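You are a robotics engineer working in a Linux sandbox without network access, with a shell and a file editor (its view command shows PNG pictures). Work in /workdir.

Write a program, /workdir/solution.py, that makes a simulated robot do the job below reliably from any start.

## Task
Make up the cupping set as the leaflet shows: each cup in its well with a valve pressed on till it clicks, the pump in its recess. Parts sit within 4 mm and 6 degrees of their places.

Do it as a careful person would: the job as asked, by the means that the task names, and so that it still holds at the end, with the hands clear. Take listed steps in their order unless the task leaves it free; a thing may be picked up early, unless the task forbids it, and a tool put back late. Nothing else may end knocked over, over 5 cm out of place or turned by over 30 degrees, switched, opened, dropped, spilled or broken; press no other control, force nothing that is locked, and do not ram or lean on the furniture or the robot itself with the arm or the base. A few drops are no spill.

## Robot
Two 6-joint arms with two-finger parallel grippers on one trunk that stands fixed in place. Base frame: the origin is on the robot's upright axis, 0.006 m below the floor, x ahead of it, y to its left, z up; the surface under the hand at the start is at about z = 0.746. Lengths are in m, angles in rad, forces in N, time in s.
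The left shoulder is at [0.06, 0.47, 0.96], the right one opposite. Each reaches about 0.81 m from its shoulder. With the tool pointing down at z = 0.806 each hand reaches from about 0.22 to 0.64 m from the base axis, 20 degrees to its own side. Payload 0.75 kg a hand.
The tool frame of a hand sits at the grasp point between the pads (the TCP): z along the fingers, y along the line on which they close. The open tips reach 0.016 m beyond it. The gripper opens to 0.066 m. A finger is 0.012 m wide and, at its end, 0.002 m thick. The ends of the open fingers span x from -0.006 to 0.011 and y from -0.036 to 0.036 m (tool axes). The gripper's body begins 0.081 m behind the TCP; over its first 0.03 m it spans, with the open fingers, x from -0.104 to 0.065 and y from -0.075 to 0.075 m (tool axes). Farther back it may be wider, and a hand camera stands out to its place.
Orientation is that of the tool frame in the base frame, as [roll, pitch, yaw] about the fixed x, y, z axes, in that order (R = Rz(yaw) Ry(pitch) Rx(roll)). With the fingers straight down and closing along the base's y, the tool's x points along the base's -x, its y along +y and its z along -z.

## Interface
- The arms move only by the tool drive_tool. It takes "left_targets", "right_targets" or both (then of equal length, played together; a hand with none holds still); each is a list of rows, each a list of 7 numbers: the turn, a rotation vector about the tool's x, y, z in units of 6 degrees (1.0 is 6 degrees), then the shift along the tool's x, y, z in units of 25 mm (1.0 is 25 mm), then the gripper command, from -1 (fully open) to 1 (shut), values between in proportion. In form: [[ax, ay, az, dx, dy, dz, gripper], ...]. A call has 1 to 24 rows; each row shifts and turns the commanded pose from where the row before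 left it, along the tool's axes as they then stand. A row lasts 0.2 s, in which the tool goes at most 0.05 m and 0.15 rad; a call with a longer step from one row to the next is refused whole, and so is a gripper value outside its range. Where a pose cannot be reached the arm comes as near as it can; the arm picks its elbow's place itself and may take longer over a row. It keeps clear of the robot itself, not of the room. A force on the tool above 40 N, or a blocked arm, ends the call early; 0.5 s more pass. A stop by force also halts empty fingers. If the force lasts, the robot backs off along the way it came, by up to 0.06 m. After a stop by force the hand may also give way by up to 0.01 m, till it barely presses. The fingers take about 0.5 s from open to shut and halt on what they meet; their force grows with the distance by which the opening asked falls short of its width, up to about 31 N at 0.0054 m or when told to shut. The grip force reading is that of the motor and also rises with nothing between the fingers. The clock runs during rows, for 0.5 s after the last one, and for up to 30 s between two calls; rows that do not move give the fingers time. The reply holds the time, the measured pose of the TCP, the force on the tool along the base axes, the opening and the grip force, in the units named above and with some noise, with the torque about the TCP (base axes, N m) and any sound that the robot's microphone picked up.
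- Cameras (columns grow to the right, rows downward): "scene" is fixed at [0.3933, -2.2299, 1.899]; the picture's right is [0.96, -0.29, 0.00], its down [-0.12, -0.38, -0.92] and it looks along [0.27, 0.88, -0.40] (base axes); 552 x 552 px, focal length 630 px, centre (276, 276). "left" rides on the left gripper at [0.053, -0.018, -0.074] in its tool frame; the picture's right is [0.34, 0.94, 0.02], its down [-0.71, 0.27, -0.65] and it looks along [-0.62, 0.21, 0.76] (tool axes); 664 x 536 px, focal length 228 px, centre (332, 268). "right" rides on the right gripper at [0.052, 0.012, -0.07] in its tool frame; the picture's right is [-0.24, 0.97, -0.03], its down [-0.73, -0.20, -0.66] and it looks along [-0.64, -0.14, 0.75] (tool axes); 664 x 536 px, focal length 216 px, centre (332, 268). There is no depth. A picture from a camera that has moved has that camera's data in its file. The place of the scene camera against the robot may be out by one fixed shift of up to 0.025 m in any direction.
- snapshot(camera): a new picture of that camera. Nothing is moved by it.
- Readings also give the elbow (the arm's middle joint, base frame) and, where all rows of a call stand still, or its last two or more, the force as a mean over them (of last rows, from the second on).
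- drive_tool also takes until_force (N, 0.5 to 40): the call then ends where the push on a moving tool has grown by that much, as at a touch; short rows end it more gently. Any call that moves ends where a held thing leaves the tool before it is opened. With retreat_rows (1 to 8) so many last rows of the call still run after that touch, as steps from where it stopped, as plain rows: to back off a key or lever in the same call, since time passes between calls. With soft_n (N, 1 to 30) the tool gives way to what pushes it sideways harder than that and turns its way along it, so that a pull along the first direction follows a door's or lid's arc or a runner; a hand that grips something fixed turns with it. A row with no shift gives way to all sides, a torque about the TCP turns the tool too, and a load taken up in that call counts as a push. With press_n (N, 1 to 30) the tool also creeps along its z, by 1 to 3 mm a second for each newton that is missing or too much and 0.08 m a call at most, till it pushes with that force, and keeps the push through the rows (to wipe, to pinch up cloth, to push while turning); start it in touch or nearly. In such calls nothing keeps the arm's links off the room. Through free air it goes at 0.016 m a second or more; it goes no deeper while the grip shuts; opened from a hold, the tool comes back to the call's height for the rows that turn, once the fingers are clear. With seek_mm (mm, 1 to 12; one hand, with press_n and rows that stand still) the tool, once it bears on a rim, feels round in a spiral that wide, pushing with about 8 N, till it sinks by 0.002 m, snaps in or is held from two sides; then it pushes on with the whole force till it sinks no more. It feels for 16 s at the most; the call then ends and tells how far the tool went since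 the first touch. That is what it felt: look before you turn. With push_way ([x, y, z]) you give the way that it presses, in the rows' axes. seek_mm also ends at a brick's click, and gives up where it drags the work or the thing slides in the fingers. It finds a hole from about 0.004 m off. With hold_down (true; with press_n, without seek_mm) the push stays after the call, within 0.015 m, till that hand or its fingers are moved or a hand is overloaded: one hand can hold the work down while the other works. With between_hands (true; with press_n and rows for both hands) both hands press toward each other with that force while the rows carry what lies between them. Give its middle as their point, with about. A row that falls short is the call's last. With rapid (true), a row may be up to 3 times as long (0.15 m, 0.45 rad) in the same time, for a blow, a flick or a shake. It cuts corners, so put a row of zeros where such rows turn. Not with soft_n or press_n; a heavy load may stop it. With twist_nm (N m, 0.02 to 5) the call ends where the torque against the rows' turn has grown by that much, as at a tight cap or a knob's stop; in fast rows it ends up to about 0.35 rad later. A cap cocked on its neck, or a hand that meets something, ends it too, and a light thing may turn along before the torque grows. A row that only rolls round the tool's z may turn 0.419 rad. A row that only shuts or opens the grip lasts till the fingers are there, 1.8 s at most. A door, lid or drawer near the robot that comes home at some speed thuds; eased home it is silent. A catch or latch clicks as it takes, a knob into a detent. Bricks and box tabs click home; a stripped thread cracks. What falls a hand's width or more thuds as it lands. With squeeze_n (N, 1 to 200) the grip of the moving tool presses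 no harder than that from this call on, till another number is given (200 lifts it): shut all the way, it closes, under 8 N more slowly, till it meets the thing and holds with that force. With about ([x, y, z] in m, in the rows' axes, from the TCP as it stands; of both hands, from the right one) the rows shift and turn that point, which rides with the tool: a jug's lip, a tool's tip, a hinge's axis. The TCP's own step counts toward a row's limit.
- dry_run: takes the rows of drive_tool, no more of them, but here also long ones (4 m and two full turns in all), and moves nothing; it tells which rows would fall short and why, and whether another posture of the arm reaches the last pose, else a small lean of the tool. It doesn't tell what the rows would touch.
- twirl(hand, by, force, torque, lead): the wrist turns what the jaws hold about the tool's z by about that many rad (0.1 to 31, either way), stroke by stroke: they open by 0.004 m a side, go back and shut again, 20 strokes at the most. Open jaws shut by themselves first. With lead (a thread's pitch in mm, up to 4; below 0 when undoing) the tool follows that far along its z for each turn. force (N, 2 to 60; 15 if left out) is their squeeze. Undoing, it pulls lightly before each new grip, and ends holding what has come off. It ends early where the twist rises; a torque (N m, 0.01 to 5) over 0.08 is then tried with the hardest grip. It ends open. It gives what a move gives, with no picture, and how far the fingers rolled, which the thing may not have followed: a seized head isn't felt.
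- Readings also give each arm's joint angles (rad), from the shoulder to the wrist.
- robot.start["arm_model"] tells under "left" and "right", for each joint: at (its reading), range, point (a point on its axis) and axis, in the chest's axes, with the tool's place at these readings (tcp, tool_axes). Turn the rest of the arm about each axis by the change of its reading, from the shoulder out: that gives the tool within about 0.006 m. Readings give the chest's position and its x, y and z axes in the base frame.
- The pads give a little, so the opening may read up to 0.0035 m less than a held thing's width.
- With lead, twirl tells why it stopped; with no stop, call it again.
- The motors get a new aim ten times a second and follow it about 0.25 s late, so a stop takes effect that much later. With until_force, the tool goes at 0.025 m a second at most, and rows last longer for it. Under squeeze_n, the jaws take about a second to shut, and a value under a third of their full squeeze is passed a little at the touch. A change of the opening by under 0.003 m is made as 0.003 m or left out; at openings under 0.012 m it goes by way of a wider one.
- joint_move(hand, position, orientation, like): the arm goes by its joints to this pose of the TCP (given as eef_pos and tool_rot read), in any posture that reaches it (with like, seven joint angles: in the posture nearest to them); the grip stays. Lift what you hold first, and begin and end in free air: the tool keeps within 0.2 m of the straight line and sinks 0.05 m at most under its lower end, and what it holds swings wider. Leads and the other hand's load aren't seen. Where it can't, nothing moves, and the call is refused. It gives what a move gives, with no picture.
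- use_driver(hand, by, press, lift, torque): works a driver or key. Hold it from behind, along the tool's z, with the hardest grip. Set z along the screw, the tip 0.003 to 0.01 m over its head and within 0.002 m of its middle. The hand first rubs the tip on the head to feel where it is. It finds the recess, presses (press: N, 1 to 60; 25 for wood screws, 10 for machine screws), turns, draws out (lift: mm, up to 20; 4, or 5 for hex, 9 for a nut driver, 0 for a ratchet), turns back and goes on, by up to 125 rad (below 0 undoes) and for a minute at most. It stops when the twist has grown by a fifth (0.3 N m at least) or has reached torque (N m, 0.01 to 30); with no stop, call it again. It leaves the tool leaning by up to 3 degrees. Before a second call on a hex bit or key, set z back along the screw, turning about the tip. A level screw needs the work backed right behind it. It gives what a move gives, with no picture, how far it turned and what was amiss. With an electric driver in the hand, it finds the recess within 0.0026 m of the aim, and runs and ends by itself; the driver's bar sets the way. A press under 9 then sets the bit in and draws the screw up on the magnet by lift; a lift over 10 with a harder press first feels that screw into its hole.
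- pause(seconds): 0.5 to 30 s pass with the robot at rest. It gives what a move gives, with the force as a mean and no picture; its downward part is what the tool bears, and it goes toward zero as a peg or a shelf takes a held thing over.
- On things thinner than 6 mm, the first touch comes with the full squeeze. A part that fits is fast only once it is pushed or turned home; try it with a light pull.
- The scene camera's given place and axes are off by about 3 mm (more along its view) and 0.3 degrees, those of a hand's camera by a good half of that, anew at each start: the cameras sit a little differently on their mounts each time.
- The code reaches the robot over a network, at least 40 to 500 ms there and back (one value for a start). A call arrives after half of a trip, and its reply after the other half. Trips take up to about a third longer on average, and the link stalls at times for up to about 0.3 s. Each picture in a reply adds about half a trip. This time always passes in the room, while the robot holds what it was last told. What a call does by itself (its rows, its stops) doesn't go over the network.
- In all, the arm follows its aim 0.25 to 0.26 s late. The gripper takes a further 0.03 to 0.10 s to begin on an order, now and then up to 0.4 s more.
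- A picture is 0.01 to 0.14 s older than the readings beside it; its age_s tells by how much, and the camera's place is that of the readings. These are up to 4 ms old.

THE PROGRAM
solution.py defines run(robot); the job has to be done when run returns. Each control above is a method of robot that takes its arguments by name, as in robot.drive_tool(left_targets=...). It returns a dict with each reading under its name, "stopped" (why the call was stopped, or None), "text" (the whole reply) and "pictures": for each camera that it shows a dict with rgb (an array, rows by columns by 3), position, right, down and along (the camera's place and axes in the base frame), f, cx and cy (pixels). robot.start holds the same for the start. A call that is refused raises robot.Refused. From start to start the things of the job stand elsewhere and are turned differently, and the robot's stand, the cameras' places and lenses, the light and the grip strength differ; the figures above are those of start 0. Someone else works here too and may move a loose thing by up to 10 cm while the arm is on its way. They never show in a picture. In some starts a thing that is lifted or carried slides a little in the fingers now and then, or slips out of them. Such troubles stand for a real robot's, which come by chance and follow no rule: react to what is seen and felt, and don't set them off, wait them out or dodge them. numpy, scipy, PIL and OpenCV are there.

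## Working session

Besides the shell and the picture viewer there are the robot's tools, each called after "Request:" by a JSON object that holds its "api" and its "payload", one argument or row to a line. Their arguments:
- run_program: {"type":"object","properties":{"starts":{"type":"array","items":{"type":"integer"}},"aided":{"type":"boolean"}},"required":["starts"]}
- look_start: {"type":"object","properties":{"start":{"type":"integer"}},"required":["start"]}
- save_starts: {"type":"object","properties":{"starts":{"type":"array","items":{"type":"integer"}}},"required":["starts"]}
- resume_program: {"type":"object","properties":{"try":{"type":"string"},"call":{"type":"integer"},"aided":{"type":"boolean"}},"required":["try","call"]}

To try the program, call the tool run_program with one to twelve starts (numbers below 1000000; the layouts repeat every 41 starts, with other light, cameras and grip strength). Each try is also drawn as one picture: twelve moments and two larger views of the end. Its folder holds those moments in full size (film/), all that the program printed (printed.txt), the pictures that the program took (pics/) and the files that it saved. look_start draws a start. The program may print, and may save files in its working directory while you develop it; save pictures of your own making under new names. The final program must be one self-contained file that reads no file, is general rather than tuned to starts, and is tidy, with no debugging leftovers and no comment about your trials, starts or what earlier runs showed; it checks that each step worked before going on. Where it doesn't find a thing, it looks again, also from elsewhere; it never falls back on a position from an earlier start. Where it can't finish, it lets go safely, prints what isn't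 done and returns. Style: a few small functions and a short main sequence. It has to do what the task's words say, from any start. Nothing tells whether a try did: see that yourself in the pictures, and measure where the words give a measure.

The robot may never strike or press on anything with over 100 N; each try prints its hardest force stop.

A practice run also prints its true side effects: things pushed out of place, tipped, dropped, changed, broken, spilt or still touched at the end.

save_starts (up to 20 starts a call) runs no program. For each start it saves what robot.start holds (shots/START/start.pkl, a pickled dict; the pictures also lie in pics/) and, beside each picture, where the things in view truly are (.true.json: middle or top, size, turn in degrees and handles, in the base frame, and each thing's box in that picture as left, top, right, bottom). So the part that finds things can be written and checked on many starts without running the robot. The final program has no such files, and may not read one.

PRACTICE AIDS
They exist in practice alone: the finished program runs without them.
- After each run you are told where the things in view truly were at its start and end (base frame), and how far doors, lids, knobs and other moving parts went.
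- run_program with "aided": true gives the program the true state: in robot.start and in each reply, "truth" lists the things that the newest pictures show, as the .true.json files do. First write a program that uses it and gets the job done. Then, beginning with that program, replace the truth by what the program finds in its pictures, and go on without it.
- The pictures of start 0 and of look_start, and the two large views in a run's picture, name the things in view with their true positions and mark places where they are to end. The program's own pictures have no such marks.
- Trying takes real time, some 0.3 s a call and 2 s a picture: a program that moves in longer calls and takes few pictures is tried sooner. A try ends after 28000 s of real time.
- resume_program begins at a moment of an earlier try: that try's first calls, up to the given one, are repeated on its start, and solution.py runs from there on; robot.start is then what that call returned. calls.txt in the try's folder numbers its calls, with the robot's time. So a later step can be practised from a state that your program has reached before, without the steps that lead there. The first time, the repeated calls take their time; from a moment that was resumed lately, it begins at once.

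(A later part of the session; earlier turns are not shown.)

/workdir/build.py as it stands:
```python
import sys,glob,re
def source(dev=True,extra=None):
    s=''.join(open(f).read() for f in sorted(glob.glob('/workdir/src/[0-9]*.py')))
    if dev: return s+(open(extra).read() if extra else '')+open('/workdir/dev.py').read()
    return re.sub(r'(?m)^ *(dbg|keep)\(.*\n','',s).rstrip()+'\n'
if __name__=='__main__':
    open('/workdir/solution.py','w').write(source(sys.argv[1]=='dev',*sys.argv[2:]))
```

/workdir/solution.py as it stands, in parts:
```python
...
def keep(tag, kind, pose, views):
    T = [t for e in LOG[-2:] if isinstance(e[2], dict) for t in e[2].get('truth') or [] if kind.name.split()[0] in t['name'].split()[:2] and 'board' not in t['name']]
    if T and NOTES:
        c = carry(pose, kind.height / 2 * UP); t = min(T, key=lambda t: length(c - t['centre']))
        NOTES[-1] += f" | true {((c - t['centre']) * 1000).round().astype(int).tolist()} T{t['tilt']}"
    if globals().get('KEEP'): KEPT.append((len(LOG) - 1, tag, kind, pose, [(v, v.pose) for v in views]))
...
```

Request:
{"api": "run_program", "payload": {
  "starts": [2017,213,2022,64,68,87,105,2009],
  "aided": true
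}}

```text
start 2017: the program ran to its end; ended at 1230 s after 607 calls; force stops 0; side effects: none; picture: runs/042_start2017/film.png
truly, at the start (base frame, m): cupping holder middle [0.407, -0.156, 0.748], turned -99.0 degrees; broad vacuum cup middle [0.463, 0.127, 0.778], turned -90.0 degrees; large vacuum cup middle [0.388, 0.159, 0.778], turned -94.0 degrees; medium vacuum cup middle [0.453, 0.221, 0.778], turned 118.0 degrees; small vacuum cup middle [0.382, 0.075, 0.778], turned -94.0 degrees; slim vacuum cup middle [0.369, 0.248, 0.778], turned 94.0 degrees; hand pump middle [0.38, -0.474, 0.761], turned 85.0 degrees; red valve middle [0.307, -0.36, 0.757], turned 80.0 degrees; red valve middle [0.299, -0.407, 0.757], turned 80.0 degrees; red valve middle [0.266, -0.493, 0.754], turned -82.0 degrees; red valve middle [0.37, -0.6, 0.747], turned -123.0 degrees; red valve middle [0.273, -0.596, 0.745], turned -106.0 degrees; valve board middle [0.338, -0.463, 0.741], turned -100.0 degrees; vacuum cup board middle [0.433, 0.154, 0.741], turned -94.0 degrees
truly, at the end (base frame, m): cupping holder middle [0.407, -0.156, 0.748], turned -99.0 degrees; broad vacuum cup middle [0.461, -0.048, 0.777], turned 7.0 degrees; large vacuum cup middle [0.453, -0.117, 0.777], turned -132.0 degrees; medium vacuum cup middle [0.444, -0.179, 0.777], turned 60.0 degrees; small vacuum cup middle [0.435, -0.236, 0.777], turned -141.0 degrees; slim vacuum cup middle [0.428, -0.287, 0.777], turned 32.0 degrees; hand pump middle [0.363, -0.15, 0.76], turned -99.0 degrees; red valve middle [0.461, -0.048, 0.811], turned -158.0 degrees; red valve middle [0.453, -0.117, 0.811], turned 106.0 degrees; red valve middle [0.435, -0.236, 0.811], turned -131.0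 degrees; red valve middle [0.428, -0.287, 0.811], turned -165.0 degrees; red valve middle [0.444, -0.179, 0.811], turned -91.0 degrees; valve board middle [0.338, -0.463, 0.741], turned -100.0 degrees
Setback: the valve has swung too far in the fingers.
The set is made up.
cpu 133 calls 608

start 213: the program ran to its end; ended at 1337 s after 649 calls; force stops 0; side effects: none; picture: runs/042_start213/film.png
truly, at the start (base frame, m): cupping holder middle [0.406, -0.156, 0.745], turned -99.0 degrees; broad vacuum cup middle [0.463, 0.127, 0.775], turned -90.0 degrees; large vacuum cup middle [0.389, 0.159, 0.775], turned -94.0 degrees; medium vacuum cup middle [0.453, 0.221, 0.775], turned 117.0 degrees; small vacuum cup middle [0.382, 0.075, 0.775], turned -94.0 degrees; slim vacuum cup middle [0.369, 0.248, 0.775], turned 94.0 degrees; hand pump middle [0.38, -0.474, 0.758], turned 85.0 degrees; red valve middle [0.307, -0.36, 0.754], turned 80.0 degrees; red valve middle [0.299, -0.407, 0.754], turned 80.0 degrees; red valve middle [0.265, -0.493, 0.751], turned -82.0 degrees; red valve middle [0.369, -0.601, 0.744], turned -124.0 degrees; red valve middle [0.272, -0.596, 0.742], turned -106.0 degrees; valve board middle [0.337, -0.463, 0.738], turned -100.0 degrees; vacuum cup board middle [0.433, 0.153, 0.738], turned -94.0 degrees; cupping set leaflet middle [0.689, -0.241, 0.867], turned -104.0 degrees
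truly, at the end (base frame, m): cupping holder middle [0.406, -0.156, 0.745], turned -99.0 degrees; broad vacuum cup middle [0.464, -0.048, 0.774], turned 9.0 degrees; large vacuum cup middle [0.453, -0.117, 0.774], turned -134.0 degrees; medium vacuum cup middle [0.444, -0.18, 0.774], turned 60.0 degrees; small vacuum cup middle [0.436, -0.236, 0.774], turned -135.0 degrees; slim vacuum cup middle [0.427, -0.289, 0.774], turned 34.0 degrees; hand pump middle [0.363, -0.149, 0.757], turned -99.0 degrees; red valve middle [0.464, -0.048, 0.808], turned 1.0 degrees; red valve middle [0.453, -0.117, 0.808], turned 107.0 degrees; red valve middle [0.436, -0.236, 0.808], turned -136.0 degrees; red valve middle [0.427, -0.289, 0.808], turned -146.0 degrees; red valve middle [0.444, -0.18, 0.808], turned -95.0 degrees; valve board middle [0.337, -0.463, 0.738], turned -100.0 degrees
Setback: the valve has swung too far in the fingers.
The set is made up.
cpu 143 calls 650

start 2022: the program ran to its end; ended at 1333 s after 636 calls; force stops 0; side effects: none; picture: runs/042_start2022/film.png
truly, at the start (base frame, m): cupping holder middle [0.52, 0.037, 0.741], turned -80.0 degrees; broad vacuum cup middle [0.476, 0.296, 0.771], turned 9.0 degrees; large vacuum cup middle [0.397, 0.331, 0.771], turned -80.0 degrees; medium vacuum cup middle [0.456, 0.424, 0.771], turned -1.0 degrees; small vacuum cup middle [0.412, 0.248, 0.771], turned -80.0 degrees; slim vacuum cup middle [0.474, 0.355, 0.771], turned -72.0 degrees; hand pump middle [0.593, -0.283, 0.754], turned -77.0 degrees; red valve middle [0.596, -0.123, 0.739], turned 106.0 degrees; red valve middle [0.516, -0.292, 0.748], turned -28.0 degrees; vacuum cup board middle [0.442, 0.337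, 0.735], turned -80.0 degrees; valve board middle [0.566, -0.274, 0.735], turned -81.0 degrees
truly, at the end (base frame, m): cupping holder middle [0.52, 0.037, 0.741], turned -80.0 degrees; broad vacuum cup middle [0.539, 0.156, 0.77], turned -3.0 degrees; large vacuum cup middle [0.551, 0.09, 0.77], turned -66.0 degrees; medium vacuum cup middle [0.564, 0.028, 0.77], turned 114.0 degrees; small vacuum cup middle [0.573, -0.031, 0.77], turned -102.0 degrees; slim vacuum cup middle [0.582, -0.082, 0.77], turned -138.0 degrees; hand pump middle [0.476, 0.029, 0.753], turned -80.0 degrees; red valve middle [0.573, -0.031, 0.805], turned -157.0 degrees; red valve middle [0.539, 0.156, 0.805], turned -134.0 degrees; red valve middle [0.551, 0.09, 0.805], turned 126.0 degrees; red valve middle [0.564, 0.028, 0.805], turned -150.0 degrees; red valve middle [0.582, -0.082, 0.805], turned -98.0 degrees; vacuum cup board middle [0.442, 0.337, 0.735], turned -80.0 degrees; valve board middle [0.565, -0.273, 0.735], turned -82.0 degrees
Setback: the pump slipped out of the fingers.
The set is made up.
cpu 132 calls 637

start 64: the program ran to its end; ended at 1193 s after 570 calls; force stops 0; side effects: none; picture: runs/042_start64/film.png
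truly, at the start (base frame, m): cupping holder middle [0.371, 0.081, 0.758], turned -77.0 degrees; broad vacuum cup middle [0.319, 0.396, 0.788], turned 124.0 degrees; large vacuum cup middle [0.231, 0.356, 0.788], turned -76.0 degrees; medium vacuum cup middle [0.283, 0.468, 0.788], turned 57.0 degrees; small vacuum cup middle [0.251, 0.274, 0.788], turned -76.0 degrees; slim vacuum cup middle [0.192, 0.433, 0.788], turned -167.0 degrees; hand pump middle [0.511, -0.362, 0.771], turned 83.0 degrees; red valve middle [0.393, -0.308, 0.765], turned -20.0 degrees; red valve middle [0.389, -0.09, 0.756], turned 73.0 degrees; red valve middle [0.339, -0.301, 0.756], turned -151.0 degrees; red valve middle [0.35, -0.363, 0.756], turned 126.0 degrees; red valve middle [0.47, -0.209, 0.765], turned -35.0 degrees; valve board middle [0.422, -0.247, 0.752], turned -78.0 degrees; vacuum cup board middle [0.275, 0.365, 0.752], turned -76.0 degrees; cupping set leaflet middle [0.68, 0.178, 0.88], turned -77.0 degrees
truly, at the end (base frame, m): cupping holder middle [0.371, 0.081, 0.758], turned -77.0 degrees; broad vacuum cup middle [0.386, 0.201, 0.787], turned 84.0 degrees; large vacuum cup middle [0.402, 0.133, 0.787], turned -92.0 degrees; medium vacuum cup middle [0.416, 0.072, 0.787], turned -31.0 degrees; small vacuum cup middle [0.428, 0.018, 0.787], turned 8.0 degrees; slim vacuum cup middle [0.44, -0.033, 0.787], turned 96.0 degrees; hand pump middle [0.328, 0.07, 0.77], turned -77.0 degrees; red valve middle [0.416, 0.072, 0.822], turned -136.0 degrees; red valve middle [0.402, 0.133, 0.822], turned -38.0 degrees; red valve middle [0.386, 0.201, 0.822], turned -121.0 degrees; red valve middle [0.44, -0.033, 0.822], turned -170.0 degrees; red valve middle [0.428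, 0.018, 0.822], turned -109.0 degrees; vacuum cup board middle [0.275, 0.365, 0.752], turned -76.0 degrees; valve board middle [0.422, -0.247, 0.752], turned -78.0 degrees
The set is made up.
cpu 121 calls 571

start 68: the program ran to its end; ended at 1410 s after 598 calls; force stops 0; side effects: none; picture: runs/042_start68/film.png
truly, at the start (base frame, m): cupping holder middle [0.432, -0.003, 0.754], turned -82.0 degrees; broad vacuum cup middle [0.431, 0.255, 0.784], turned -103.0 degrees; large vacuum cup middle [0.316, 0.316, 0.784], turned -82.0 degrees; medium vacuum cup middle [0.217, 0.397, 0.764], turned 87.0 degrees; small vacuum cup middle [0.328, 0.233, 0.784], turned -82.0 degrees; slim vacuum cup middle [0.299, 0.385, 0.784], turned 148.0 degrees; hand pump middle [0.494, -0.308, 0.767], turned -74.0 degrees; red valve middle [0.4, -0.378, 0.761], turned 155.0 degrees; red valve middle [0.403, -0.262, 0.763], turned 99.0 degrees; red valve middle [0.397, -0.322, 0.761], turned 37.0 degrees; red valve middle [0.482, -0.417, 0.761], turned -123.0 degrees; red valve middle [0.436, -0.459, 0.752], turned -62.0 degrees; valve board middle [0.458, -0.302, 0.748], turned -81.0 degrees; vacuum cup board middle [0.36, 0.32, 0.748], turned -82.0 degrees; cupping set leaflet middle [0.7, 0.085, 0.876], turned -93.0 degrees
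truly, at the end (base frame, m): cupping holder middle [0.432, -0.003, 0.754], turned -82.0 degrees; broad vacuum cup middle [0.454, 0.117, 0.783], turned -118.0 degrees; large vacuum cup middle [0.467, 0.048, 0.783], turned -96.0 degrees; medium vacuum cup middle [0.473, -0.014, 0.783], turned -114.0 degrees; small vacuum cup middle [0.482, -0.071, 0.783], turned 90.0 degrees; slim vacuum cup middle [0.489, -0.123, 0.783], turned 81.0 degrees; hand pump middle [0.389, -0.011, 0.766], turned -83.0 degrees; red valve middle [0.454, 0.117, 0.817], turned 150.0 degrees; red valve middle [0.473, -0.014, 0.817], turned 136.0 degrees; red valve middle [0.467, 0.048, 0.817], turned -124.0 degrees; red valve middle [0.482, -0.071, 0.817], turned -142.0 degrees; red valve middle [0.489, -0.123, 0.817], turned -37.0 degrees; vacuum cup board middle [0.36, 0.32, 0.748], turned -82.0 degrees; valve board middle [0.458, -0.302, 0.748], turned -81.0 degrees
Setback: the small cup is not where it was expected.
The set is made up.
cpu 158 calls 599

start 87: the program ran to its end; ended at 1333 s after 610 calls; force stops 0; side effects: none; picture: runs/042_start87/film.png
truly, at the start (base frame, m): cupping holder middle [0.425, -0.058, 0.748], turned -101.0 degrees; broad vacuum cup middle [0.495, 0.201, 0.778], turned -101.0 degrees; large vacuum cup middle [0.428, 0.267, 0.778], turned -110.0 degrees; medium vacuum cup middle [0.472, 0.31, 0.778], turned 37.0 degrees; small vacuum cup middle [0.399, 0.188, 0.778], turned -110.0 degrees; slim vacuum cup middle [0.425, 0.334, 0.778], turned -111.0 degrees; hand pump middle [0.42, -0.382, 0.761], turned 95.0 degrees; red valve middle [0.408, -0.25, 0.745], turned 98.0 degrees; red valve middle [0.337, -0.451,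 0.754], turned 14.0 degrees; red valve middle [0.292, -0.446, 0.754], turned -26.0 degrees; red valve middle [0.284, -0.393, 0.748], turned 108.0 degrees; red valve middle [0.293, -0.518, 0.745], turned -77.0 degrees; valve board middle [0.372, -0.379, 0.741], turned -102.0 degrees; vacuum cup board middle [0.47, 0.25, 0.741], turned -110.0 degrees; cupping set leaflet middle [0.694, -0.14, 0.87], turned -91.0 degrees
truly, at the end (base frame, m): cupping holder middle [0.426, -0.057, 0.748], turned -101.0 degrees; broad vacuum cup middle [0.489, 0.046, 0.777], turned -115.0 degrees; large vacuum cup middle [0.475, -0.021, 0.777], turned -164.0 degrees; medium vacuum cup middle [0.461, -0.083, 0.777], turned 165.0 degrees; small vacuum cup middle [0.452, -0.138, 0.777], turned -128.0 degrees; slim vacuum cup middle [0.442, -0.191, 0.777], turned -179.0 degrees; hand pump middle [0.383, -0.049, 0.76], turned -102.0 degrees; red valve middle [0.442, -0.191, 0.811], turned 172.0 degrees; red valve middle [0.475, -0.021, 0.811], turned 119.0 degrees; red valve middle [0.461, -0.083, 0.811], turned -148.0 degrees; red valve middle [0.452, -0.138, 0.811], turned -167.0 degrees; red valve middle [0.489, 0.046, 0.811], turned 20.0 degrees; valve board middle [0.373, -0.379, 0.741], turned -102.0 degrees; vacuum cup board middle [0.47, 0.25, 0.741], turned -110.0 degrees
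The set is made up.
cpu 140 calls 611

start 105: the program ran to its end; ended at 1312 s after 627 calls; force stops 0; side effects: none; picture: runs/042_start105/film.png
truly, at the start (base frame, m): cupping holder middle [0.371, 0.081, 0.759], turned -77.0 degrees; broad vacuum cup middle [0.319, 0.396, 0.789], turned 124.0 degrees; large vacuum cup middle [0.231, 0.356, 0.789], turned -76.0 degrees; medium vacuum cup middle [0.283, 0.468, 0.789], turned 57.0 degrees; small vacuum cup middle [0.251, 0.274, 0.789], turned -76.0 degrees; slim vacuum cup middle [0.192, 0.433, 0.789], turned -167.0 degrees; hand pump middle [0.511, -0.362, 0.772], turned 83.0 degrees; red valve middle [0.393, -0.308, 0.766], turned -20.0 degrees; red valve middle [0.389, -0.09, 0.757], turned 73.0 degrees; red valve middle [0.339, -0.301, 0.757], turned -151.0 degrees; red valve middle [0.35, -0.363, 0.757], turned 126.0 degrees; red valve middle [0.47, -0.209, 0.766], turned -35.0 degrees; cupping set leaflet middle [0.68, 0.178, 0.881], turned -77.0 degrees; valve board middle [0.422, -0.247, 0.753], turned -78.0 degrees; vacuum cup board middle [0.275, 0.365, 0.753], turned -76.0 degrees
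truly, at the end (base frame, m): cupping holder middle [0.374, 0.083, 0.759], turned -77.0 degrees; broad vacuum cup middle [0.386, 0.203, 0.788], turned 101.0 degrees; large vacuum cup middle [0.403, 0.135, 0.788], turned -95.0 degrees; medium vacuum cup middle [0.416, 0.074, 0.788], turned -41.0 degrees; small vacuum cup middle [0.431, 0.018, 0.788], turned 23.0 degrees; slim vacuum cup middle [0.442, -0.031, 0.788], turned 52.0 degrees; hand pump middle [0.33, 0.071, 0.771], turned -77.0 degrees; red valve middle [0.416, 0.074, 0.822], turned -148.0 degrees; red valve middle [0.386, 0.203, 0.822], turned -24.0 degrees; red valve middle [0.403, 0.135, 0.822], turned -160.0 degrees; red valve middle [0.442, -0.031, 0.822], turned -178.0 degrees; red valve middle [0.431, 0.018, 0.822], turned -113.0 degrees; vacuum cup board middle [0.275, 0.365, 0.753], turned -76.0 degrees; valve board middle [0.422, -0.247, 0.753], turned -78.0 degrees
The set is made up.
cpu 121 calls 628

start 2009: the program ran to its end; ended at 1489 s after 629 calls; force stops 0; side effects: none; picture: runs/042_start2009/film.png
truly, at the start (base frame, m): cupping holder middle [0.522, 0.124, 0.743], turned -81.0 degrees; broad vacuum cup middle [0.513, 0.43, 0.773], turned -23.0 degrees; large vacuum cup middle [0.41, 0.428, 0.773], turned -81.0 degrees; medium vacuum cup middle [0.458, 0.524, 0.773], turned 158.0 degrees; small vacuum cup middle [0.487, 0.337, 0.773], turned -116.0 degrees; slim vacuum cup middle [0.323, 0.453, 0.748], turned -100.0 degrees; hand pump middle [0.596, -0.209, 0.756], turned -74.0 degrees; red valve middle [0.487, -0.103, 0.752], turned 99.0 degrees; red valve middle [0.493, -0.33, 0.74], turned -179.0 degrees; red valve middle [0.46, -0.246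, 0.74], turned 152.0 degrees; red valve middle [0.535, -0.276, 0.749], turned 171.0 degrees; red valve middle [0.554, -0.362, 0.74], turned 134.0 degrees; vacuum cup board middle [0.455, 0.433, 0.736], turned -81.0 degrees; valve board middle [0.549, -0.19, 0.736], turned -81.0 degrees
truly, at the end (base frame, m): cupping holder middle [0.521, 0.125, 0.743], turned -81.0 degrees; broad vacuum cup middle [0.542, 0.245, 0.772], turned -43.0 degrees; large vacuum cup middle [0.553, 0.175, 0.772], turned -110.0 degrees; medium vacuum cup middle [0.564, 0.112, 0.772], turned 120.0 degrees; small vacuum cup middle [0.572, 0.055, 0.772], turned 14.0 degrees; slim vacuum cup middle [0.58, 0.005, 0.772], turned 147.0 degrees; hand pump middle [0.478, 0.117, 0.755], turned -81.0 degrees; red valve middle [0.542, 0.245, 0.806], turned 142.0 degrees; red valve middle [0.553, 0.175, 0.806], turned 144.0 degrees; red valve middle [0.564, 0.112, 0.806], turned -46.0 degrees; red valve middle [0.572, 0.055, 0.806], turned 140.0 degrees; red valve middle [0.58, 0.005, 0.806], turned -63.0 degrees; vacuum cup board middle [0.455, 0.433, 0.736], turned -81.0 degrees
The set is made up.
cpu 133 calls 630
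```

```bash
cd /workdir && for d in runs/042_*; do echo $d $(grep -c "pressed.*True" $d/notes.txt) gaps $(grep "body gap" $d/notes.txt | awk '{print $4}' | sort -n | head -5); done; for r in 042_start2017 042_start213; do grep -B9 -A12 "SETBACK.*swung" runs/$r/notes.txt | grep -v "register\|route" | cut -c1-140; echo; done
```

```text
runs/042_start105 5 gaps 9.1 10.4 10.5 15.1 15.5
runs/042_start2009 5 gaps 11.5 11.6 12.0 12.3 13.1
runs/042_start2017 5 gaps -10.5 18.0 18.4 19.0 23.3
runs/042_start2022 5 gaps 13.8 14.5 16.5 17.0 17.1
runs/042_start213 5 gaps -17.3 16.5 16.9 18.1 23.2
runs/042_start64 5 gaps 18.5 19.0 19.3 19.5 19.5
runs/042_start68 5 gaps 6.5 6.7 17.4 17.8 18.7
runs/042_start87 5 gaps 2.1 2.4 8.5 9.6 10.4
[465] at pick [-0.6 -0.1 -1.1] [-1.5 1.4 1.3]
[466] shut 0.016 0.017 32.8
[478] cup [(0.78), (0.92)] [0.3 0.7 0.3] | true [2, -3, 2] T0
[478] held [(0.87), (0.8)] 0.4 0.84 [-7.8 -4.1 2.7] [ 36.3 15.7 -15.9] TURNED | true [2, -3, 1] T45
[478] body gap -10.5
[478] SETBACK the valve has swung too far in the fingers
[492] set down [ 0.3 -1. -0.9] [-2.3 1.2 1.6]
[500] refine valve 1.0 1.0 [ 0.7 -0. -2.1] [-0.23, -0.71, -0.66] | true [-1, -2, 1] T132
[500] refine valve 1.0 1.0 [-0. -0. -0.] [-0.22, -0.71, -0.67] | true [-1, -2, 1] T132
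[500] PLAN the valve on the slim cup 1.5 right relay 0.017 tilts [-28, 15] [ 368.9 -609.8 756.1] [270. -81.8 758.3]
[503] refine valve 1.0 1.0 [0. 0.2 0.2] [-0.23, -0.73, -0.65] | true [-1, -2, 1] T132
[508] at pick [ 0.5 0.2 -1.6] [ 2.4 -1.7 -1.6]
[509] shut 0.016 0.017 33.7

[501] at pick [-0.1 -0.5 -1.7] [-1. 1.3 2.6]
[502] shut 0.016 0.017 33.0
[514] cup [(0.68), (0.84)] [ 0.9 -0.1 -0.4] | true [2, -2, 2] T0
[514] held [(0.89), (0.98)] 0.46 0.98 [-6.1 -3.1 3.7] [ 37.9 17.9 -18.3] TURNED | true [2, -2, 2] T46
[514] body gap -17.3
[514] SETBACK the valve has swung too far in the fingers
[528] set down [ 1.1 -1.7 -1. ] [-1.3 1.2 2.2]
[536] refine valve 1.0 0.99 [ 0.4 0.2 -0.6] [-0.05, -0.75, -0.66] | true [-1, -2, 1] T129
[536] refine valve 1.0 1.0 [ 0. 0.1 -0.1] [-0.05, -0.75, -0.66] | true [-1, -2, 1] T129
[536] PLAN the valve on the slim cup 1.46 right relay 0.017 tilts [-26, 15] [ 370.1 -612. 754.1] [270. -81.8 755.8]
[539] refine valve 1.0 1.0 [ 0. 0.2 -0.1] [-0.06, -0.77, -0.63] | true [-1, -2, 2] T129
[541] at pick [ 0.9 -0.4 -0.5] [-1.3 1.2 1.8]
[542] shut 0.0158 0.017 32.6
```

```bash
cd /workdir && cp -r src src043 && python3 build.py final && python3 -m py_compile solution.py && awk 'length>120' solution.py; grep -c "dbg\|keep(" solution.py; cp solution.py final043.py; diff final039.py solution.py
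```

```text
0
1389c1389,1392
<     return goal @ turn('z', np.pi * round(spin / np.pi) if seat is PUMP_SEAT else spin)
---
>     goal = goal @ turn('z', np.pi * round(spin / np.pi) if seat is PUMP_SEAT else spin)
>     if bench.gaps(carry(correction @ goal @ inverse(arm.hold), HAND_BODY)).min() < 0:
>         raise Setback(f'the {seat.kind.name} has swung too far in the fingers')
>     return goal
```

Request:
{"api": "run_program", "payload": {
  "starts": [2025,2026,2027,2028,2029,2030,2031,2032]
}}

```text
start 2025: the program ran to its end; ended at 1461 s after 629 calls; force stops 0; side effects: none; picture: runs/043_start2025/film.png
truly, at the start (base frame, m): cupping holder middle [0.523, -0.038, 0.758], turned -95.0 degrees; broad vacuum cup middle [0.605, 0.257, 0.788], turned -31.0 degrees; large vacuum cup middle [0.554, 0.359, 0.788], turned 127.0 degrees; medium vacuum cup middle [0.494, 0.297, 0.788], turned 109.0 degrees; small vacuum cup middle [0.605, 0.395, 0.788], turned 45.0 degrees; slim vacuum cup middle [0.494, 0.38, 0.788], turned 14.0 degrees; hand pump middle [0.461, -0.395, 0.771], turned -10.0 degrees; red valve middle [0.533, -0.349, 0.764], turned 20.0 degrees; red valve middle [0.327, -0.438, 0.755], turned 25.0 degrees; red valve middle [0.397, -0.346, 0.767], turned -151.0 degrees; red valve middle [0.42, -0.441, 0.764], turned -161.0 degrees; valve board middle [0.457, -0.349, 0.751], turned -96.0 degrees; vacuum cup board middle [0.546, 0.304, 0.751], turned -90.0 degrees; cupping set leaflet middle [0.792, -0.173, 0.879], turned -101.0 degrees
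truly, at the end (base frame, m): cupping holder middle [0.523, -0.038, 0.758], turned -95.0 degrees; broad vacuum cup middle [0.572, 0.072, 0.787], turned -48.0 degrees; large vacuum cup middle [0.566, 0.003, 0.787], turned -145.0 degrees; medium vacuum cup middle [0.562, -0.059, 0.787], turned 66.0 degrees; small vacuum cup middle [0.556, -0.116, 0.787], turned -27.0 degrees; slim vacuum cup middle [0.552, -0.167, 0.787], turned -48.0 degrees; hand pump middle [0.48, -0.035, 0.77], turned -96.0 degrees; red valve middle [0.572, 0.072, 0.821], turned 149.0 degrees; red valve middle [0.562, -0.059, 0.821], turned 55.0 degrees; red valve middle [0.566, 0.003, 0.821], turned 22.0 degrees; red valve middle [0.556, -0.116, 0.821], turned -155.0 degrees; valve board middle [0.458, -0.349, 0.751], turned -96.0 degrees; vacuum cup board middle [0.546, 0.304, 0.751], turned -90.0 degrees
The set is made up.

start 2026: the program ran to its end; ended at 1287 s after 602 calls; force stops 0; side effects: none; picture: runs/043_start2026/film.png
truly, at the start (base frame, m): cupping holder middle [0.54, 0.013, 0.745], turned -82.0 degrees; broad vacuum cup middle [0.514, 0.284, 0.775], turned 132.0 degrees; large vacuum cup middle [0.414, 0.329, 0.775], turned -81.0 degrees; medium vacuum cup middle [0.487, 0.425, 0.775], turned 122.0 degrees; small vacuum cup middle [0.427, 0.246, 0.775], turned -81.0 degrees; slim vacuum cup middle [0.388, 0.413, 0.775], turned 16.0 degrees; hand pump middle [0.612, -0.265, 0.758], turned 119.0 degrees; red valve middle [0.505, -0.199, 0.754], turned 101.0 degrees; red valve middle [0.557, -0.381, 0.751], turned 76.0 degrees; red valve middle [0.575, -0.413, 0.745], turned 178.0 degrees; red valve middle [0.496, -0.369, 0.742], turned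 179.0 degrees; red valve middle [0.532, -0.319, 0.751], turned -25.0 degrees; valve board middle [0.57, -0.284, 0.738], turned -79.0 degrees
truly, at the end (base frame, m): cupping holder middle [0.54, 0.013, 0.745], turned -82.0 degrees; broad vacuum cup middle [0.564, 0.132, 0.774], turned 121.0 degrees; large vacuum cup middle [0.574, 0.065, 0.774], turned 41.0 degrees; medium vacuum cup middle [0.583, 0.002, 0.774], turned -123.0 degrees; small vacuum cup middle [0.591, -0.056, 0.774], turned -119.0 degrees; slim vacuum cup middle [0.598, -0.107, 0.774], turned -47.0 degrees; hand pump middle [0.498, 0.007, 0.757], turned -81.0 degrees; red valve middle [0.583, 0.002, 0.808], turned -158.0 degrees; red valve middle [0.574, 0.065, 0.808], turned 95.0 degrees; red valve middle [0.598, -0.107, 0.808], turned 91.0 degrees; red valve middle [0.564, 0.132, 0.808], turned -150.0 degrees; red valve middle [0.591, -0.056, 0.808], turned -127.0 degrees; vacuum cup board middle [0.459, 0.334, 0.738], turned -81.0 degrees; valve board middle [0.57, -0.283, 0.738], turned -79.0 degrees
Setback: the large cup is not where it was expected.
The set is made up.

start 2027: the program ran to its end; ended at 1208 s after 567 calls; force stops 0; side effects: none; picture: runs/043_start2027/film.png
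truly, at the start (base frame, m): cupping holder middle [0.448, 0.02, 0.748], turned -86.0 degrees; broad vacuum cup middle [0.345, 0.38, 0.778], turned 176.0 degrees; large vacuum cup middle [0.424, 0.303, 0.778], turned 74.0 degrees; medium vacuum cup middle [0.399, 0.434, 0.778], turned 56.0 degrees; small vacuum cup middle [0.359, 0.256, 0.778], turned -83.0 degrees; slim vacuum cup middle [0.438, 0.385, 0.778], turned 86.0 degrees; hand pump middle [0.484, -0.299, 0.761], turned 84.0 degrees; red valve middle [0.42, -0.201, 0.757], turned 94.0 degrees; red valve middle [0.423, -0.249, 0.757], turned 94.0 degrees; red valve middle [0.386, -0.413, 0.745], turned -176.0 degrees; red valve middle [0.534, -0.472, 0.745], turned -85.0 degrees; red valve middle [0.432, -0.307, 0.754], turned 79.0 degrees; valve board middle [0.474, -0.294, 0.741], turned -86.0 degrees; vacuum cup board middle [0.394, 0.343, 0.741], turned -83.0 degrees
truly, at the end (base frame, m): cupping holder middle [0.448, 0.02, 0.748], turned -86.0 degrees; broad vacuum cup middle [0.481, 0.139, 0.777], turned 158.0 degrees; large vacuum cup middle [0.485, 0.068, 0.777], turned 63.0 degrees; medium vacuum cup middle [0.489, 0.004, 0.777], turned 159.0 degrees; small vacuum cup middle [0.493, -0.052, 0.777], turned 92.0 degrees; slim vacuum cup middle [0.498, -0.104, 0.777], turned 20.0 degrees; hand pump middle [0.405, 0.016, 0.76], turned -86.0 degrees; red valve middle [0.485, 0.068, 0.811], turned -121.0 degrees; red valve middle [0.489, 0.004, 0.811], turned -28.0 degrees; red valve middle [0.481, 0.139, 0.811], turned 47.0 degrees; red valve middle [0.493, -0.052, 0.811], turned -124.0 degrees; red valve middle [0.498, -0.104, 0.811], turned -90.0 degrees; vacuum cup board middle [0.394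, 0.343, 0.741], turned -83.0 degrees; valve board middle [0.472, -0.293, 0.741], turned -87.0 degrees
Setback: the large cup is not where it was expected.
The set is made up.

start 2028: the program ran to its end; ended at 1234 s after 566 calls; force stops 0; side effects: none; picture: runs/043_start2028/film.png
truly, at the start (base frame, m): cupping holder middle [0.422, 0.01, 0.748], turned -93.0 degrees; broad vacuum cup middle [0.478, 0.327, 0.778], turned 83.0 degrees; large vacuum cup middle [0.411, 0.347, 0.778], turned 178.0 degrees; medium vacuum cup middle [0.462, 0.435, 0.778], turned -88.0 degrees; small vacuum cup middle [0.492, 0.258, 0.778], turned -79.0 degrees; slim vacuum cup middle [0.381, 0.413, 0.778], turned 154.0 degrees; hand pump middle [0.401, -0.304, 0.761], turned 79.0 degrees; red valve middle [0.332, -0.213, 0.757], turned 88.0 degrees; red valve middle [0.42, -0.173, 0.746], turned 62.0 degrees; red valve middle [0.344, -0.336, 0.755], turned 6.0 degrees; red valve middle [0.388, -0.476, 0.745], turned 68.0 degrees; red valve middle [0.3, -0.365, 0.755], turned -136.0 degrees; valve board middle [0.377, -0.311, 0.742], turned -92.0 degrees; vacuum cup board middle [0.436, 0.34, 0.742], turned -97.0 degrees
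truly, at the end (base frame, m): cupping holder middle [0.422, 0.01, 0.748], turned -93.0 degrees; broad vacuum cup middle [0.468, 0.122, 0.777], turned 63.0 degrees; large vacuum cup middle [0.466, 0.052, 0.777], turned 162.0 degrees; medium vacuum cup middle [0.461, -0.011, 0.777], turned -132.0 degrees; small vacuum cup middle [0.458, -0.068, 0.777], turned -2.0 degrees; slim vacuum cup middle [0.455, -0.118, 0.777], turned 84.0 degrees; hand pump middle [0.378, 0.011, 0.76], turned -93.0 degrees; red valve middle [0.461, -0.011, 0.811], turned 133.0 degrees; red valve middle [0.466, 0.052, 0.811], turned -179.0 degrees; red valve middle [0.458, -0.068, 0.811], turned -161.0 degrees; red valve middle [0.468, 0.122, 0.811], turned -122.0 degrees; red valve middle [0.455, -0.118, 0.811], turned -151.0 degrees; valve board middle [0.377, -0.311, 0.742], turned -92.0 degrees; vacuum cup board middle [0.436, 0.34, 0.742], turned -97.0 degrees
The set is made up.

start 2029: the program ran to its end; ended at 1271 s after 546 calls; force stops 0; side effects: none; picture: runs/043_start2029/film.png
truly, at the start (base frame, m): cupping holder middle [0.384, 0.02, 0.756], turned -76.0 degrees; broad vacuum cup middle [0.359, 0.291, 0.787], turned 80.0 degrees; large vacuum cup middle [0.307, 0.359, 0.787], turned 7.0 degrees; medium vacuum cup middle [0.248, 0.376, 0.787], turned 104.0 degrees; small vacuum cup middle [0.264, 0.23, 0.787], turned -76.0 degrees; hand pump middle [0.487, -0.308, 0.769], turned 98.0 degrees; red valve middle [0.38, -0.226, 0.765], turned 106.0 degrees; red valve middle [0.368, -0.453, 0.754], turned -11.0 degrees; red valve middle [0.447, -0.404, 0.763], turned -132.0 degrees; red valve middle [0.457, -0.185, 0.763], turned 108.0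 degrees; red valve middle [0.408, -0.357, 0.763], turned -33.0 degrees; cupping set leaflet middle [0.634, 0.097, 0.878], turned -57.0 degrees; vacuum cup board middle [0.287, 0.32, 0.75], turned -76.0 degrees; valve board middle [0.452, -0.305, 0.75], turned -74.0 degrees
truly, at the end (base frame, m): cupping holder middle [0.384, 0.02, 0.756], turned -76.0 degrees; broad vacuum cup middle [0.395, 0.142, 0.786], turned 63.0 degrees; large vacuum cup middle [0.412, 0.075, 0.786], turned -17.0 degrees; medium vacuum cup middle [0.428, 0.012, 0.786], turned -130.0 degrees; small vacuum cup middle [0.441, -0.043, 0.786], turned 62.0 degrees; slim vacuum cup middle [0.454, -0.093, 0.786], turned 152.0 degrees; hand pump middle [0.342, 0.01, 0.768], turned -76.0 degrees; red valve middle [0.428, 0.012, 0.82], turned 100.0 degrees; red valve middle [0.441, -0.043, 0.82], turned 34.0 degrees; red valve middle [0.412, 0.075, 0.82], turned -147.0 degrees; red valve middle [0.395, 0.142, 0.82], turned -103.0 degrees; red valve middle [0.454, -0.093, 0.82], turned -122.0 degrees; vacuum cup board middle [0.287, 0.32, 0.75], turned -76.0 degrees; valve board middle [0.452, -0.305, 0.75], turned -74.0 degrees
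Setback: the valve slipped out of the fingers.
The set is made up.

start 2030: the program ran to its end; ended at 1605 s after 671 calls; force stops 0; side effects: none; picture: runs/043_start2030/film.png
truly, at the start (base frame, m): cupping holder middle [0.579, -0.028, 0.742], turned -100.0 degrees; broad vacuum cup middle [0.633, 0.214, 0.772], turned -9.0 degrees; large vacuum cup middle [0.567, 0.289, 0.772], turned -94.0 degrees; medium vacuum cup middle [0.644, 0.338, 0.772], turned -118.0 degrees; slim vacuum cup middle [0.589, 0.375, 0.772], turned 105.0 degrees; hand pump middle [0.511, -0.342, 0.755], turned -103.0 degrees; red valve middle [0.383, -0.501, 0.739], turned 106.0 degrees; red valve middle [0.569, -0.22, 0.739], turned 125.0 degrees; red valve middle [0.532, -0.212, 0.739], turned 156.0 degrees; red valve middle [0.467, -0.358, 0.748], turned -63.0 degrees; red valve middle [0.403, -0.389, 0.748], turned -116.0 degrees; valve board middle [0.482, -0.335, 0.735], turned -103.0 degrees
truly, at the end (base frame, m): cupping holder middle [0.582, -0.027, 0.742], turned -100.0 degrees; broad vacuum cup middle [0.64, 0.079, 0.771], turned 21.0 degrees; large vacuum cup middle [0.63, 0.011, 0.771], turned -121.0 degrees; medium vacuum cup middle [0.618, -0.053, 0.771], turned -170.0 degrees; small vacuum cup middle [0.608, -0.108, 0.771], turned -134.0 degrees; slim vacuum cup middle [0.6, -0.159, 0.771], turned 43.0 degrees; hand pump middle [0.537, -0.022, 0.754], turned -100.0 degrees; red valve middle [0.63, 0.011, 0.805], turned -163.0 degrees; red valve middle [0.608, -0.108, 0.805], turned -129.0 degrees; red valve middle [0.618, -0.053, 0.805], turned -138.0 degrees; red valve middle [0.64, 0.079, 0.805], turned 162.0 degrees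; valve board middle [0.482, -0.335, 0.735], turned -103.0 degrees
The set is made up.

start 2031: the program ran to its end; ended at 1387 s after 652 calls; force stops 0; side effects: none; picture: runs/043_start2031/film.png
truly, at the start (base frame, m): cupping holder middle [0.488, -0.015, 0.744], turned -94.0 degrees; broad vacuum cup middle [0.545, 0.272, 0.774], turned -12.0 degrees; large vacuum cup middle [0.435, 0.298, 0.774], turned -93.0 degrees; medium vacuum cup middle [0.557, 0.377, 0.774], turned -32.0 degrees; small vacuum cup middle [0.431, 0.214, 0.774], turned -93.0 degrees; slim vacuum cup middle [0.419, 0.386, 0.774], turned -148.0 degrees; hand pump middle [0.499, -0.312, 0.757], turned -93.0 degrees; red valve middle [0.45, -0.442, 0.751], turned 88.0 degrees; red valve middle [0.388, -0.309, 0.753], turned 90.0 degrees; red valve middle [0.374, -0.343, 0.753], turned -45.0 degrees; red valve middle [0.375, -0.402, 0.751], turned 30.0 degrees; red valve middle [0.412, -0.426, 0.751], turned -115.0 degrees; valve board middle [0.436, -0.357, 0.738], turned -90.0 degrees; vacuum cup board middle [0.48, 0.293, 0.738], turned -93.0 degrees
truly, at the end (base frame, m): cupping holder middle [0.488, -0.015, 0.744], turned -94.0 degrees; broad vacuum cup middle [0.537, 0.098, 0.773], turned -29.0 degrees; large vacuum cup middle [0.532, 0.028, 0.773], turned 29.0 degrees; medium vacuum cup middle [0.527, -0.037, 0.773], turned -86.0 degrees; small vacuum cup middle [0.524, -0.092, 0.773], turned -132.0 degrees; slim vacuum cup middle [0.519, -0.145, 0.773], turned 142.0 degrees; hand pump middle [0.444, -0.014, 0.756], turned -95.0 degrees; red valve middle [0.519, -0.145, 0.807], turned -126.0 degrees; red valve middle [0.527, -0.037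, 0.807], turned -112.0 degrees; red valve middle [0.532, 0.028, 0.807], turned 141.0 degrees; red valve middle [0.537, 0.098, 0.807], turned 128.0 degrees; red valve middle [0.524, -0.092, 0.807], turned -155.0 degrees; valve board middle [0.436, -0.357, 0.738], turned -90.0 degrees; vacuum cup board middle [0.48, 0.293, 0.738], turned -93.0 degrees
Setback: the small cup is not where it was expected.
The set is made up.

start 2032: the program ran to its end; ended at 1952 s after 808 calls; force stops 0; side effects: none; picture: runs/043_start2032/film.png
truly, at the start (base frame, m): cupping holder middle [0.371, 0.081, 0.745], turned -77.0 degrees; broad vacuum cup middle [0.319, 0.396, 0.775], turned 124.0 degrees; large vacuum cup middle [0.231, 0.356, 0.775], turned -76.0 degrees; medium vacuum cup middle [0.283, 0.468, 0.775], turned 57.0 degrees; small vacuum cup middle [0.251, 0.274, 0.775], turned -76.0 degrees; slim vacuum cup middle [0.192, 0.433, 0.775], turned -167.0 degrees; hand pump middle [0.511, -0.362, 0.757], turned 83.0 degrees; red valve middle [0.393, -0.308, 0.751], turned -20.0 degrees; red valve middle [0.389, -0.09, 0.742], turned 73.0 degrees; red valve middle [0.339, -0.301, 0.742], turned -151.0 degrees; red valve middle [0.35, -0.363, 0.742], turned 126.0 degrees; red valve middle [0.47, -0.209, 0.751], turned -35.0 degrees; valve board middle [0.422, -0.247, 0.738], turned -78.0 degrees; vacuum cup board middle [0.275, 0.365, 0.738], turned -76.0 degrees; cupping set leaflet middle [0.68, 0.178, 0.866], turned -77.0 degrees
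truly, at the end (base frame, m): cupping holder middle [0.371, 0.081, 0.745], turned -77.0 degrees; broad vacuum cup middle [0.384, 0.204, 0.774], turned 60.0 degrees; large vacuum cup middle [0.4, 0.136, 0.774], turned -97.0 degrees; medium vacuum cup middle [0.414, 0.072, 0.774], turned -38.0 degrees; small vacuum cup middle [0.428, 0.018, 0.774], turned 26.0 degrees; slim vacuum cup middle [0.44, -0.033, 0.774], turned 49.0 degrees; hand pump middle [0.327, 0.071, 0.757], turned -77.0 degrees; red valve middle [0.428, 0.018, 0.808], turned -134.0 degrees; red valve middle [0.4, 0.136, 0.808], turned 73.0 degrees; red valve middle [0.384, 0.204, 0.808], turned 93.0 degrees; red valve middle [0.44, -0.033, 0.808], turned 178.0 degrees; red valve middle [0.414, 0.072, 0.808], turned -115.0 degrees; vacuum cup board middle [0.275, 0.365, 0.738], turned -76.0 degrees; valve board middle [0.42, -0.245, 0.738], turned -78.0 degrees
Setback: the broad cup slipped out of the fingers.
Setback: the broad cup slipped out of the fingers.
Setback: the valve slipped out of the fingers.
Setback: the valve is not where it was expected.
Setback: the valve is not where it was expected.
Setback: the valve is not where it was expected.
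Setback: the valve is not where it was expected.
Setback: the valve is not where it was expected.
The set is made up.
```

```bash
cd /workdir && cmp solution.py final043.py && wc -l solution.py && ls runs | tail -12 && cat chk.py && tail -3 ends.txt && cat pm.py && ls runs/043_* | head -30
```

```text
1609 solution.py
042_start213
042_start64
042_start68
042_start87
043_start2025
043_start2026
043_start2027
043_start2028
043_start2029
043_start2030
043_start2031
043_start2032
import numpy as np,sys
for l in open('ends.txt').read().splitlines()[-int(sys.argv[1]):]:
    h,c,p,v=(np.array(x.split(),float) for x in l.split('|'));a=np.radians(h[4]);R=np.array([[np.cos(a),-np.sin(a)],[np.sin(a),np.cos(a)]])
    c=c.reshape(5,3);e=np.linalg.norm((c[:,:2]-h[1:3])@R-np.c_[[-115,-45.5,18,75.5,127],[40]*5],axis=1)
    print(int(h[0]),'cups off max',e.max().round(1),'dz',set((c[:,2]-h[3]-29).tolist()),'pump in holder',((p[:2]-h[1:3])@R).round(1),'dz',p[2]-h[3]-12,'yaw',p[3]-h[4],'valves dz',v[0]-c[0,2]-34)
2022 520 37 741 -80 | 543 156 770 554 87 770 564 26 770 574 -32 770 582 -81 770 | 477 30 753 -80 | 805
2023 455 120 746 -81 | 476 241 775 488 170 775 498 108 775 506 51 775 513 1 775 | 411 112 758 -81 | 809
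2024 413 117 750 -76 | 426 238 779 442 171 779 457 108 779 471 54 779 483 5 779 | 372 104 762 -76 | 813
# montage of a try's own pictures: RUN lo hi step [cols] [width]
from PIL import Image,ImageDraw
import glob,sys,os
lo,hi,st=map(int,sys.argv[2:5]);cols=int(sys.argv[5]) if len(sys.argv)>5 else 6;w=int(sys.argv[6]) if len(sys.argv)>6 else 240;h=w*536//664
F=[f for f in sorted(glob.glob(f'runs/{sys.argv[1]}/pics/*.png')) if lo<=int(os.path.basename(f).split('_')[0])<=hi and 'scene' not in f][::st]
M=Image.new('RGB',(w*cols,h*-(-len(F)//cols)))
for k,f in enumerate(F):
    im=Image.open(f).convert('RGB').resize((w,h));ImageDraw.Draw(im).text((3,3),os.path.basename(f)[:-4],fill=(255,0,0));M.paste(im,(k%cols*w,k//cols*h))
M.save('/tmp/m.png');print(len(F),M.size)
runs/043_start2025:
calls.txt
film
film.png
pics
printed.txt
solution.py

runs/043_start2026:
calls.txt
film
film.png
pics
printed.txt
solution.py

runs/043_start2027:
calls.txt
film
film.png
pics
printed.txt
solution.py

runs/043_start2028:
calls.txt
film
film.png
pics
printed.txt
```

```bash
cd /workdir && for d in runs/043_*; do echo "== $d"; cat $d/printed.txt | tail -12; ls $d/pics | tail -3; ls $d/film | tail -3; done
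```

```text
== runs/043_start2025
The set is made up.
685_left.png
688_right.json
688_right.png
09_1007s.png
10_1254s.png
11_1461s.png
== runs/043_start2026
Setback: the large cup is not where it was expected.
The set is made up.
654_left.png
657_right.json
657_right.png
09_964s.png
10_1126s.png
11_1287s.png
== runs/043_start2027
Setback: the large cup is not where it was expected.
The set is made up.
617_left.png
620_right.json
620_right.png
09_911s.png
10_1065s.png
11_1208s.png
== runs/043_start2028
The set is made up.
617_left.png
621_right.json
621_right.png
09_943s.png
10_1106s.png
11_1234s.png
== runs/043_start2029
Setback: the valve slipped out of the fingers.
The set is made up.
595_left.png
598_right.json
598_right.png
09_980s.png
10_1091s.png
11_1271s.png
== runs/043_start2030
The set is made up.
730_left.png
733_right.json
733_right.png
09_1151s.png
10_1346s.png
11_1605s.png
== runs/043_start2031
Setback: the small cup is not where it was expected.
The set is made up.
705_left.png
708_right.json
708_right.png
09_1020s.png
10_1192s.png
11_1387s.png
== runs/043_start2032
Setback: the broad cup slipped out of the fingers.
Setback: the broad cup slipped out of the fingers.
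Setback: the valve slipped out of the fingers.
Setback: the valve is not where it was expected.
Setback: the valve is not where it was expected.
Setback: the valve is not where it was expected.
Setback: the valve is not where it was expected.
Setback: the valve is not where it was expected.
The set is made up.
869_left.png
872_right.json
872_right.png
09_1321s.png
10_1630s.png
11_1952s.png
```

```bash
cd /workdir && cat > lastm.py <<'E'
# montage of the last own picture of each try of a run
from PIL import Image,ImageDraw
import glob,sys,os
D=sorted(glob.glob(f'runs/{sys.argv[1]}_*'));w=498;h=402;cols=4
M=Image.new('RGB',(w*cols,h*-(-len(D)//cols)))
for k,d in enumerate(D):
    F=sorted([f for f in glob.glob(d+'/pics/*.png') if 'scene' not in f],key=lambda f:int(os.path.basename(f).split('_')[0]))
    im=Image.open(F[-1]).convert('RGB').resize((w,h));ImageDraw.Draw(im).text((3,3),d[-4:]+' '+os.path.basename(F[-1]),fill=(255,0,0));M.paste(im,(k%cols*w,k//cols*h))
M.save('/tmp/m.png');print(M.size)
E
python3 lastm.py 043
```

```text
(1992, 804)
```

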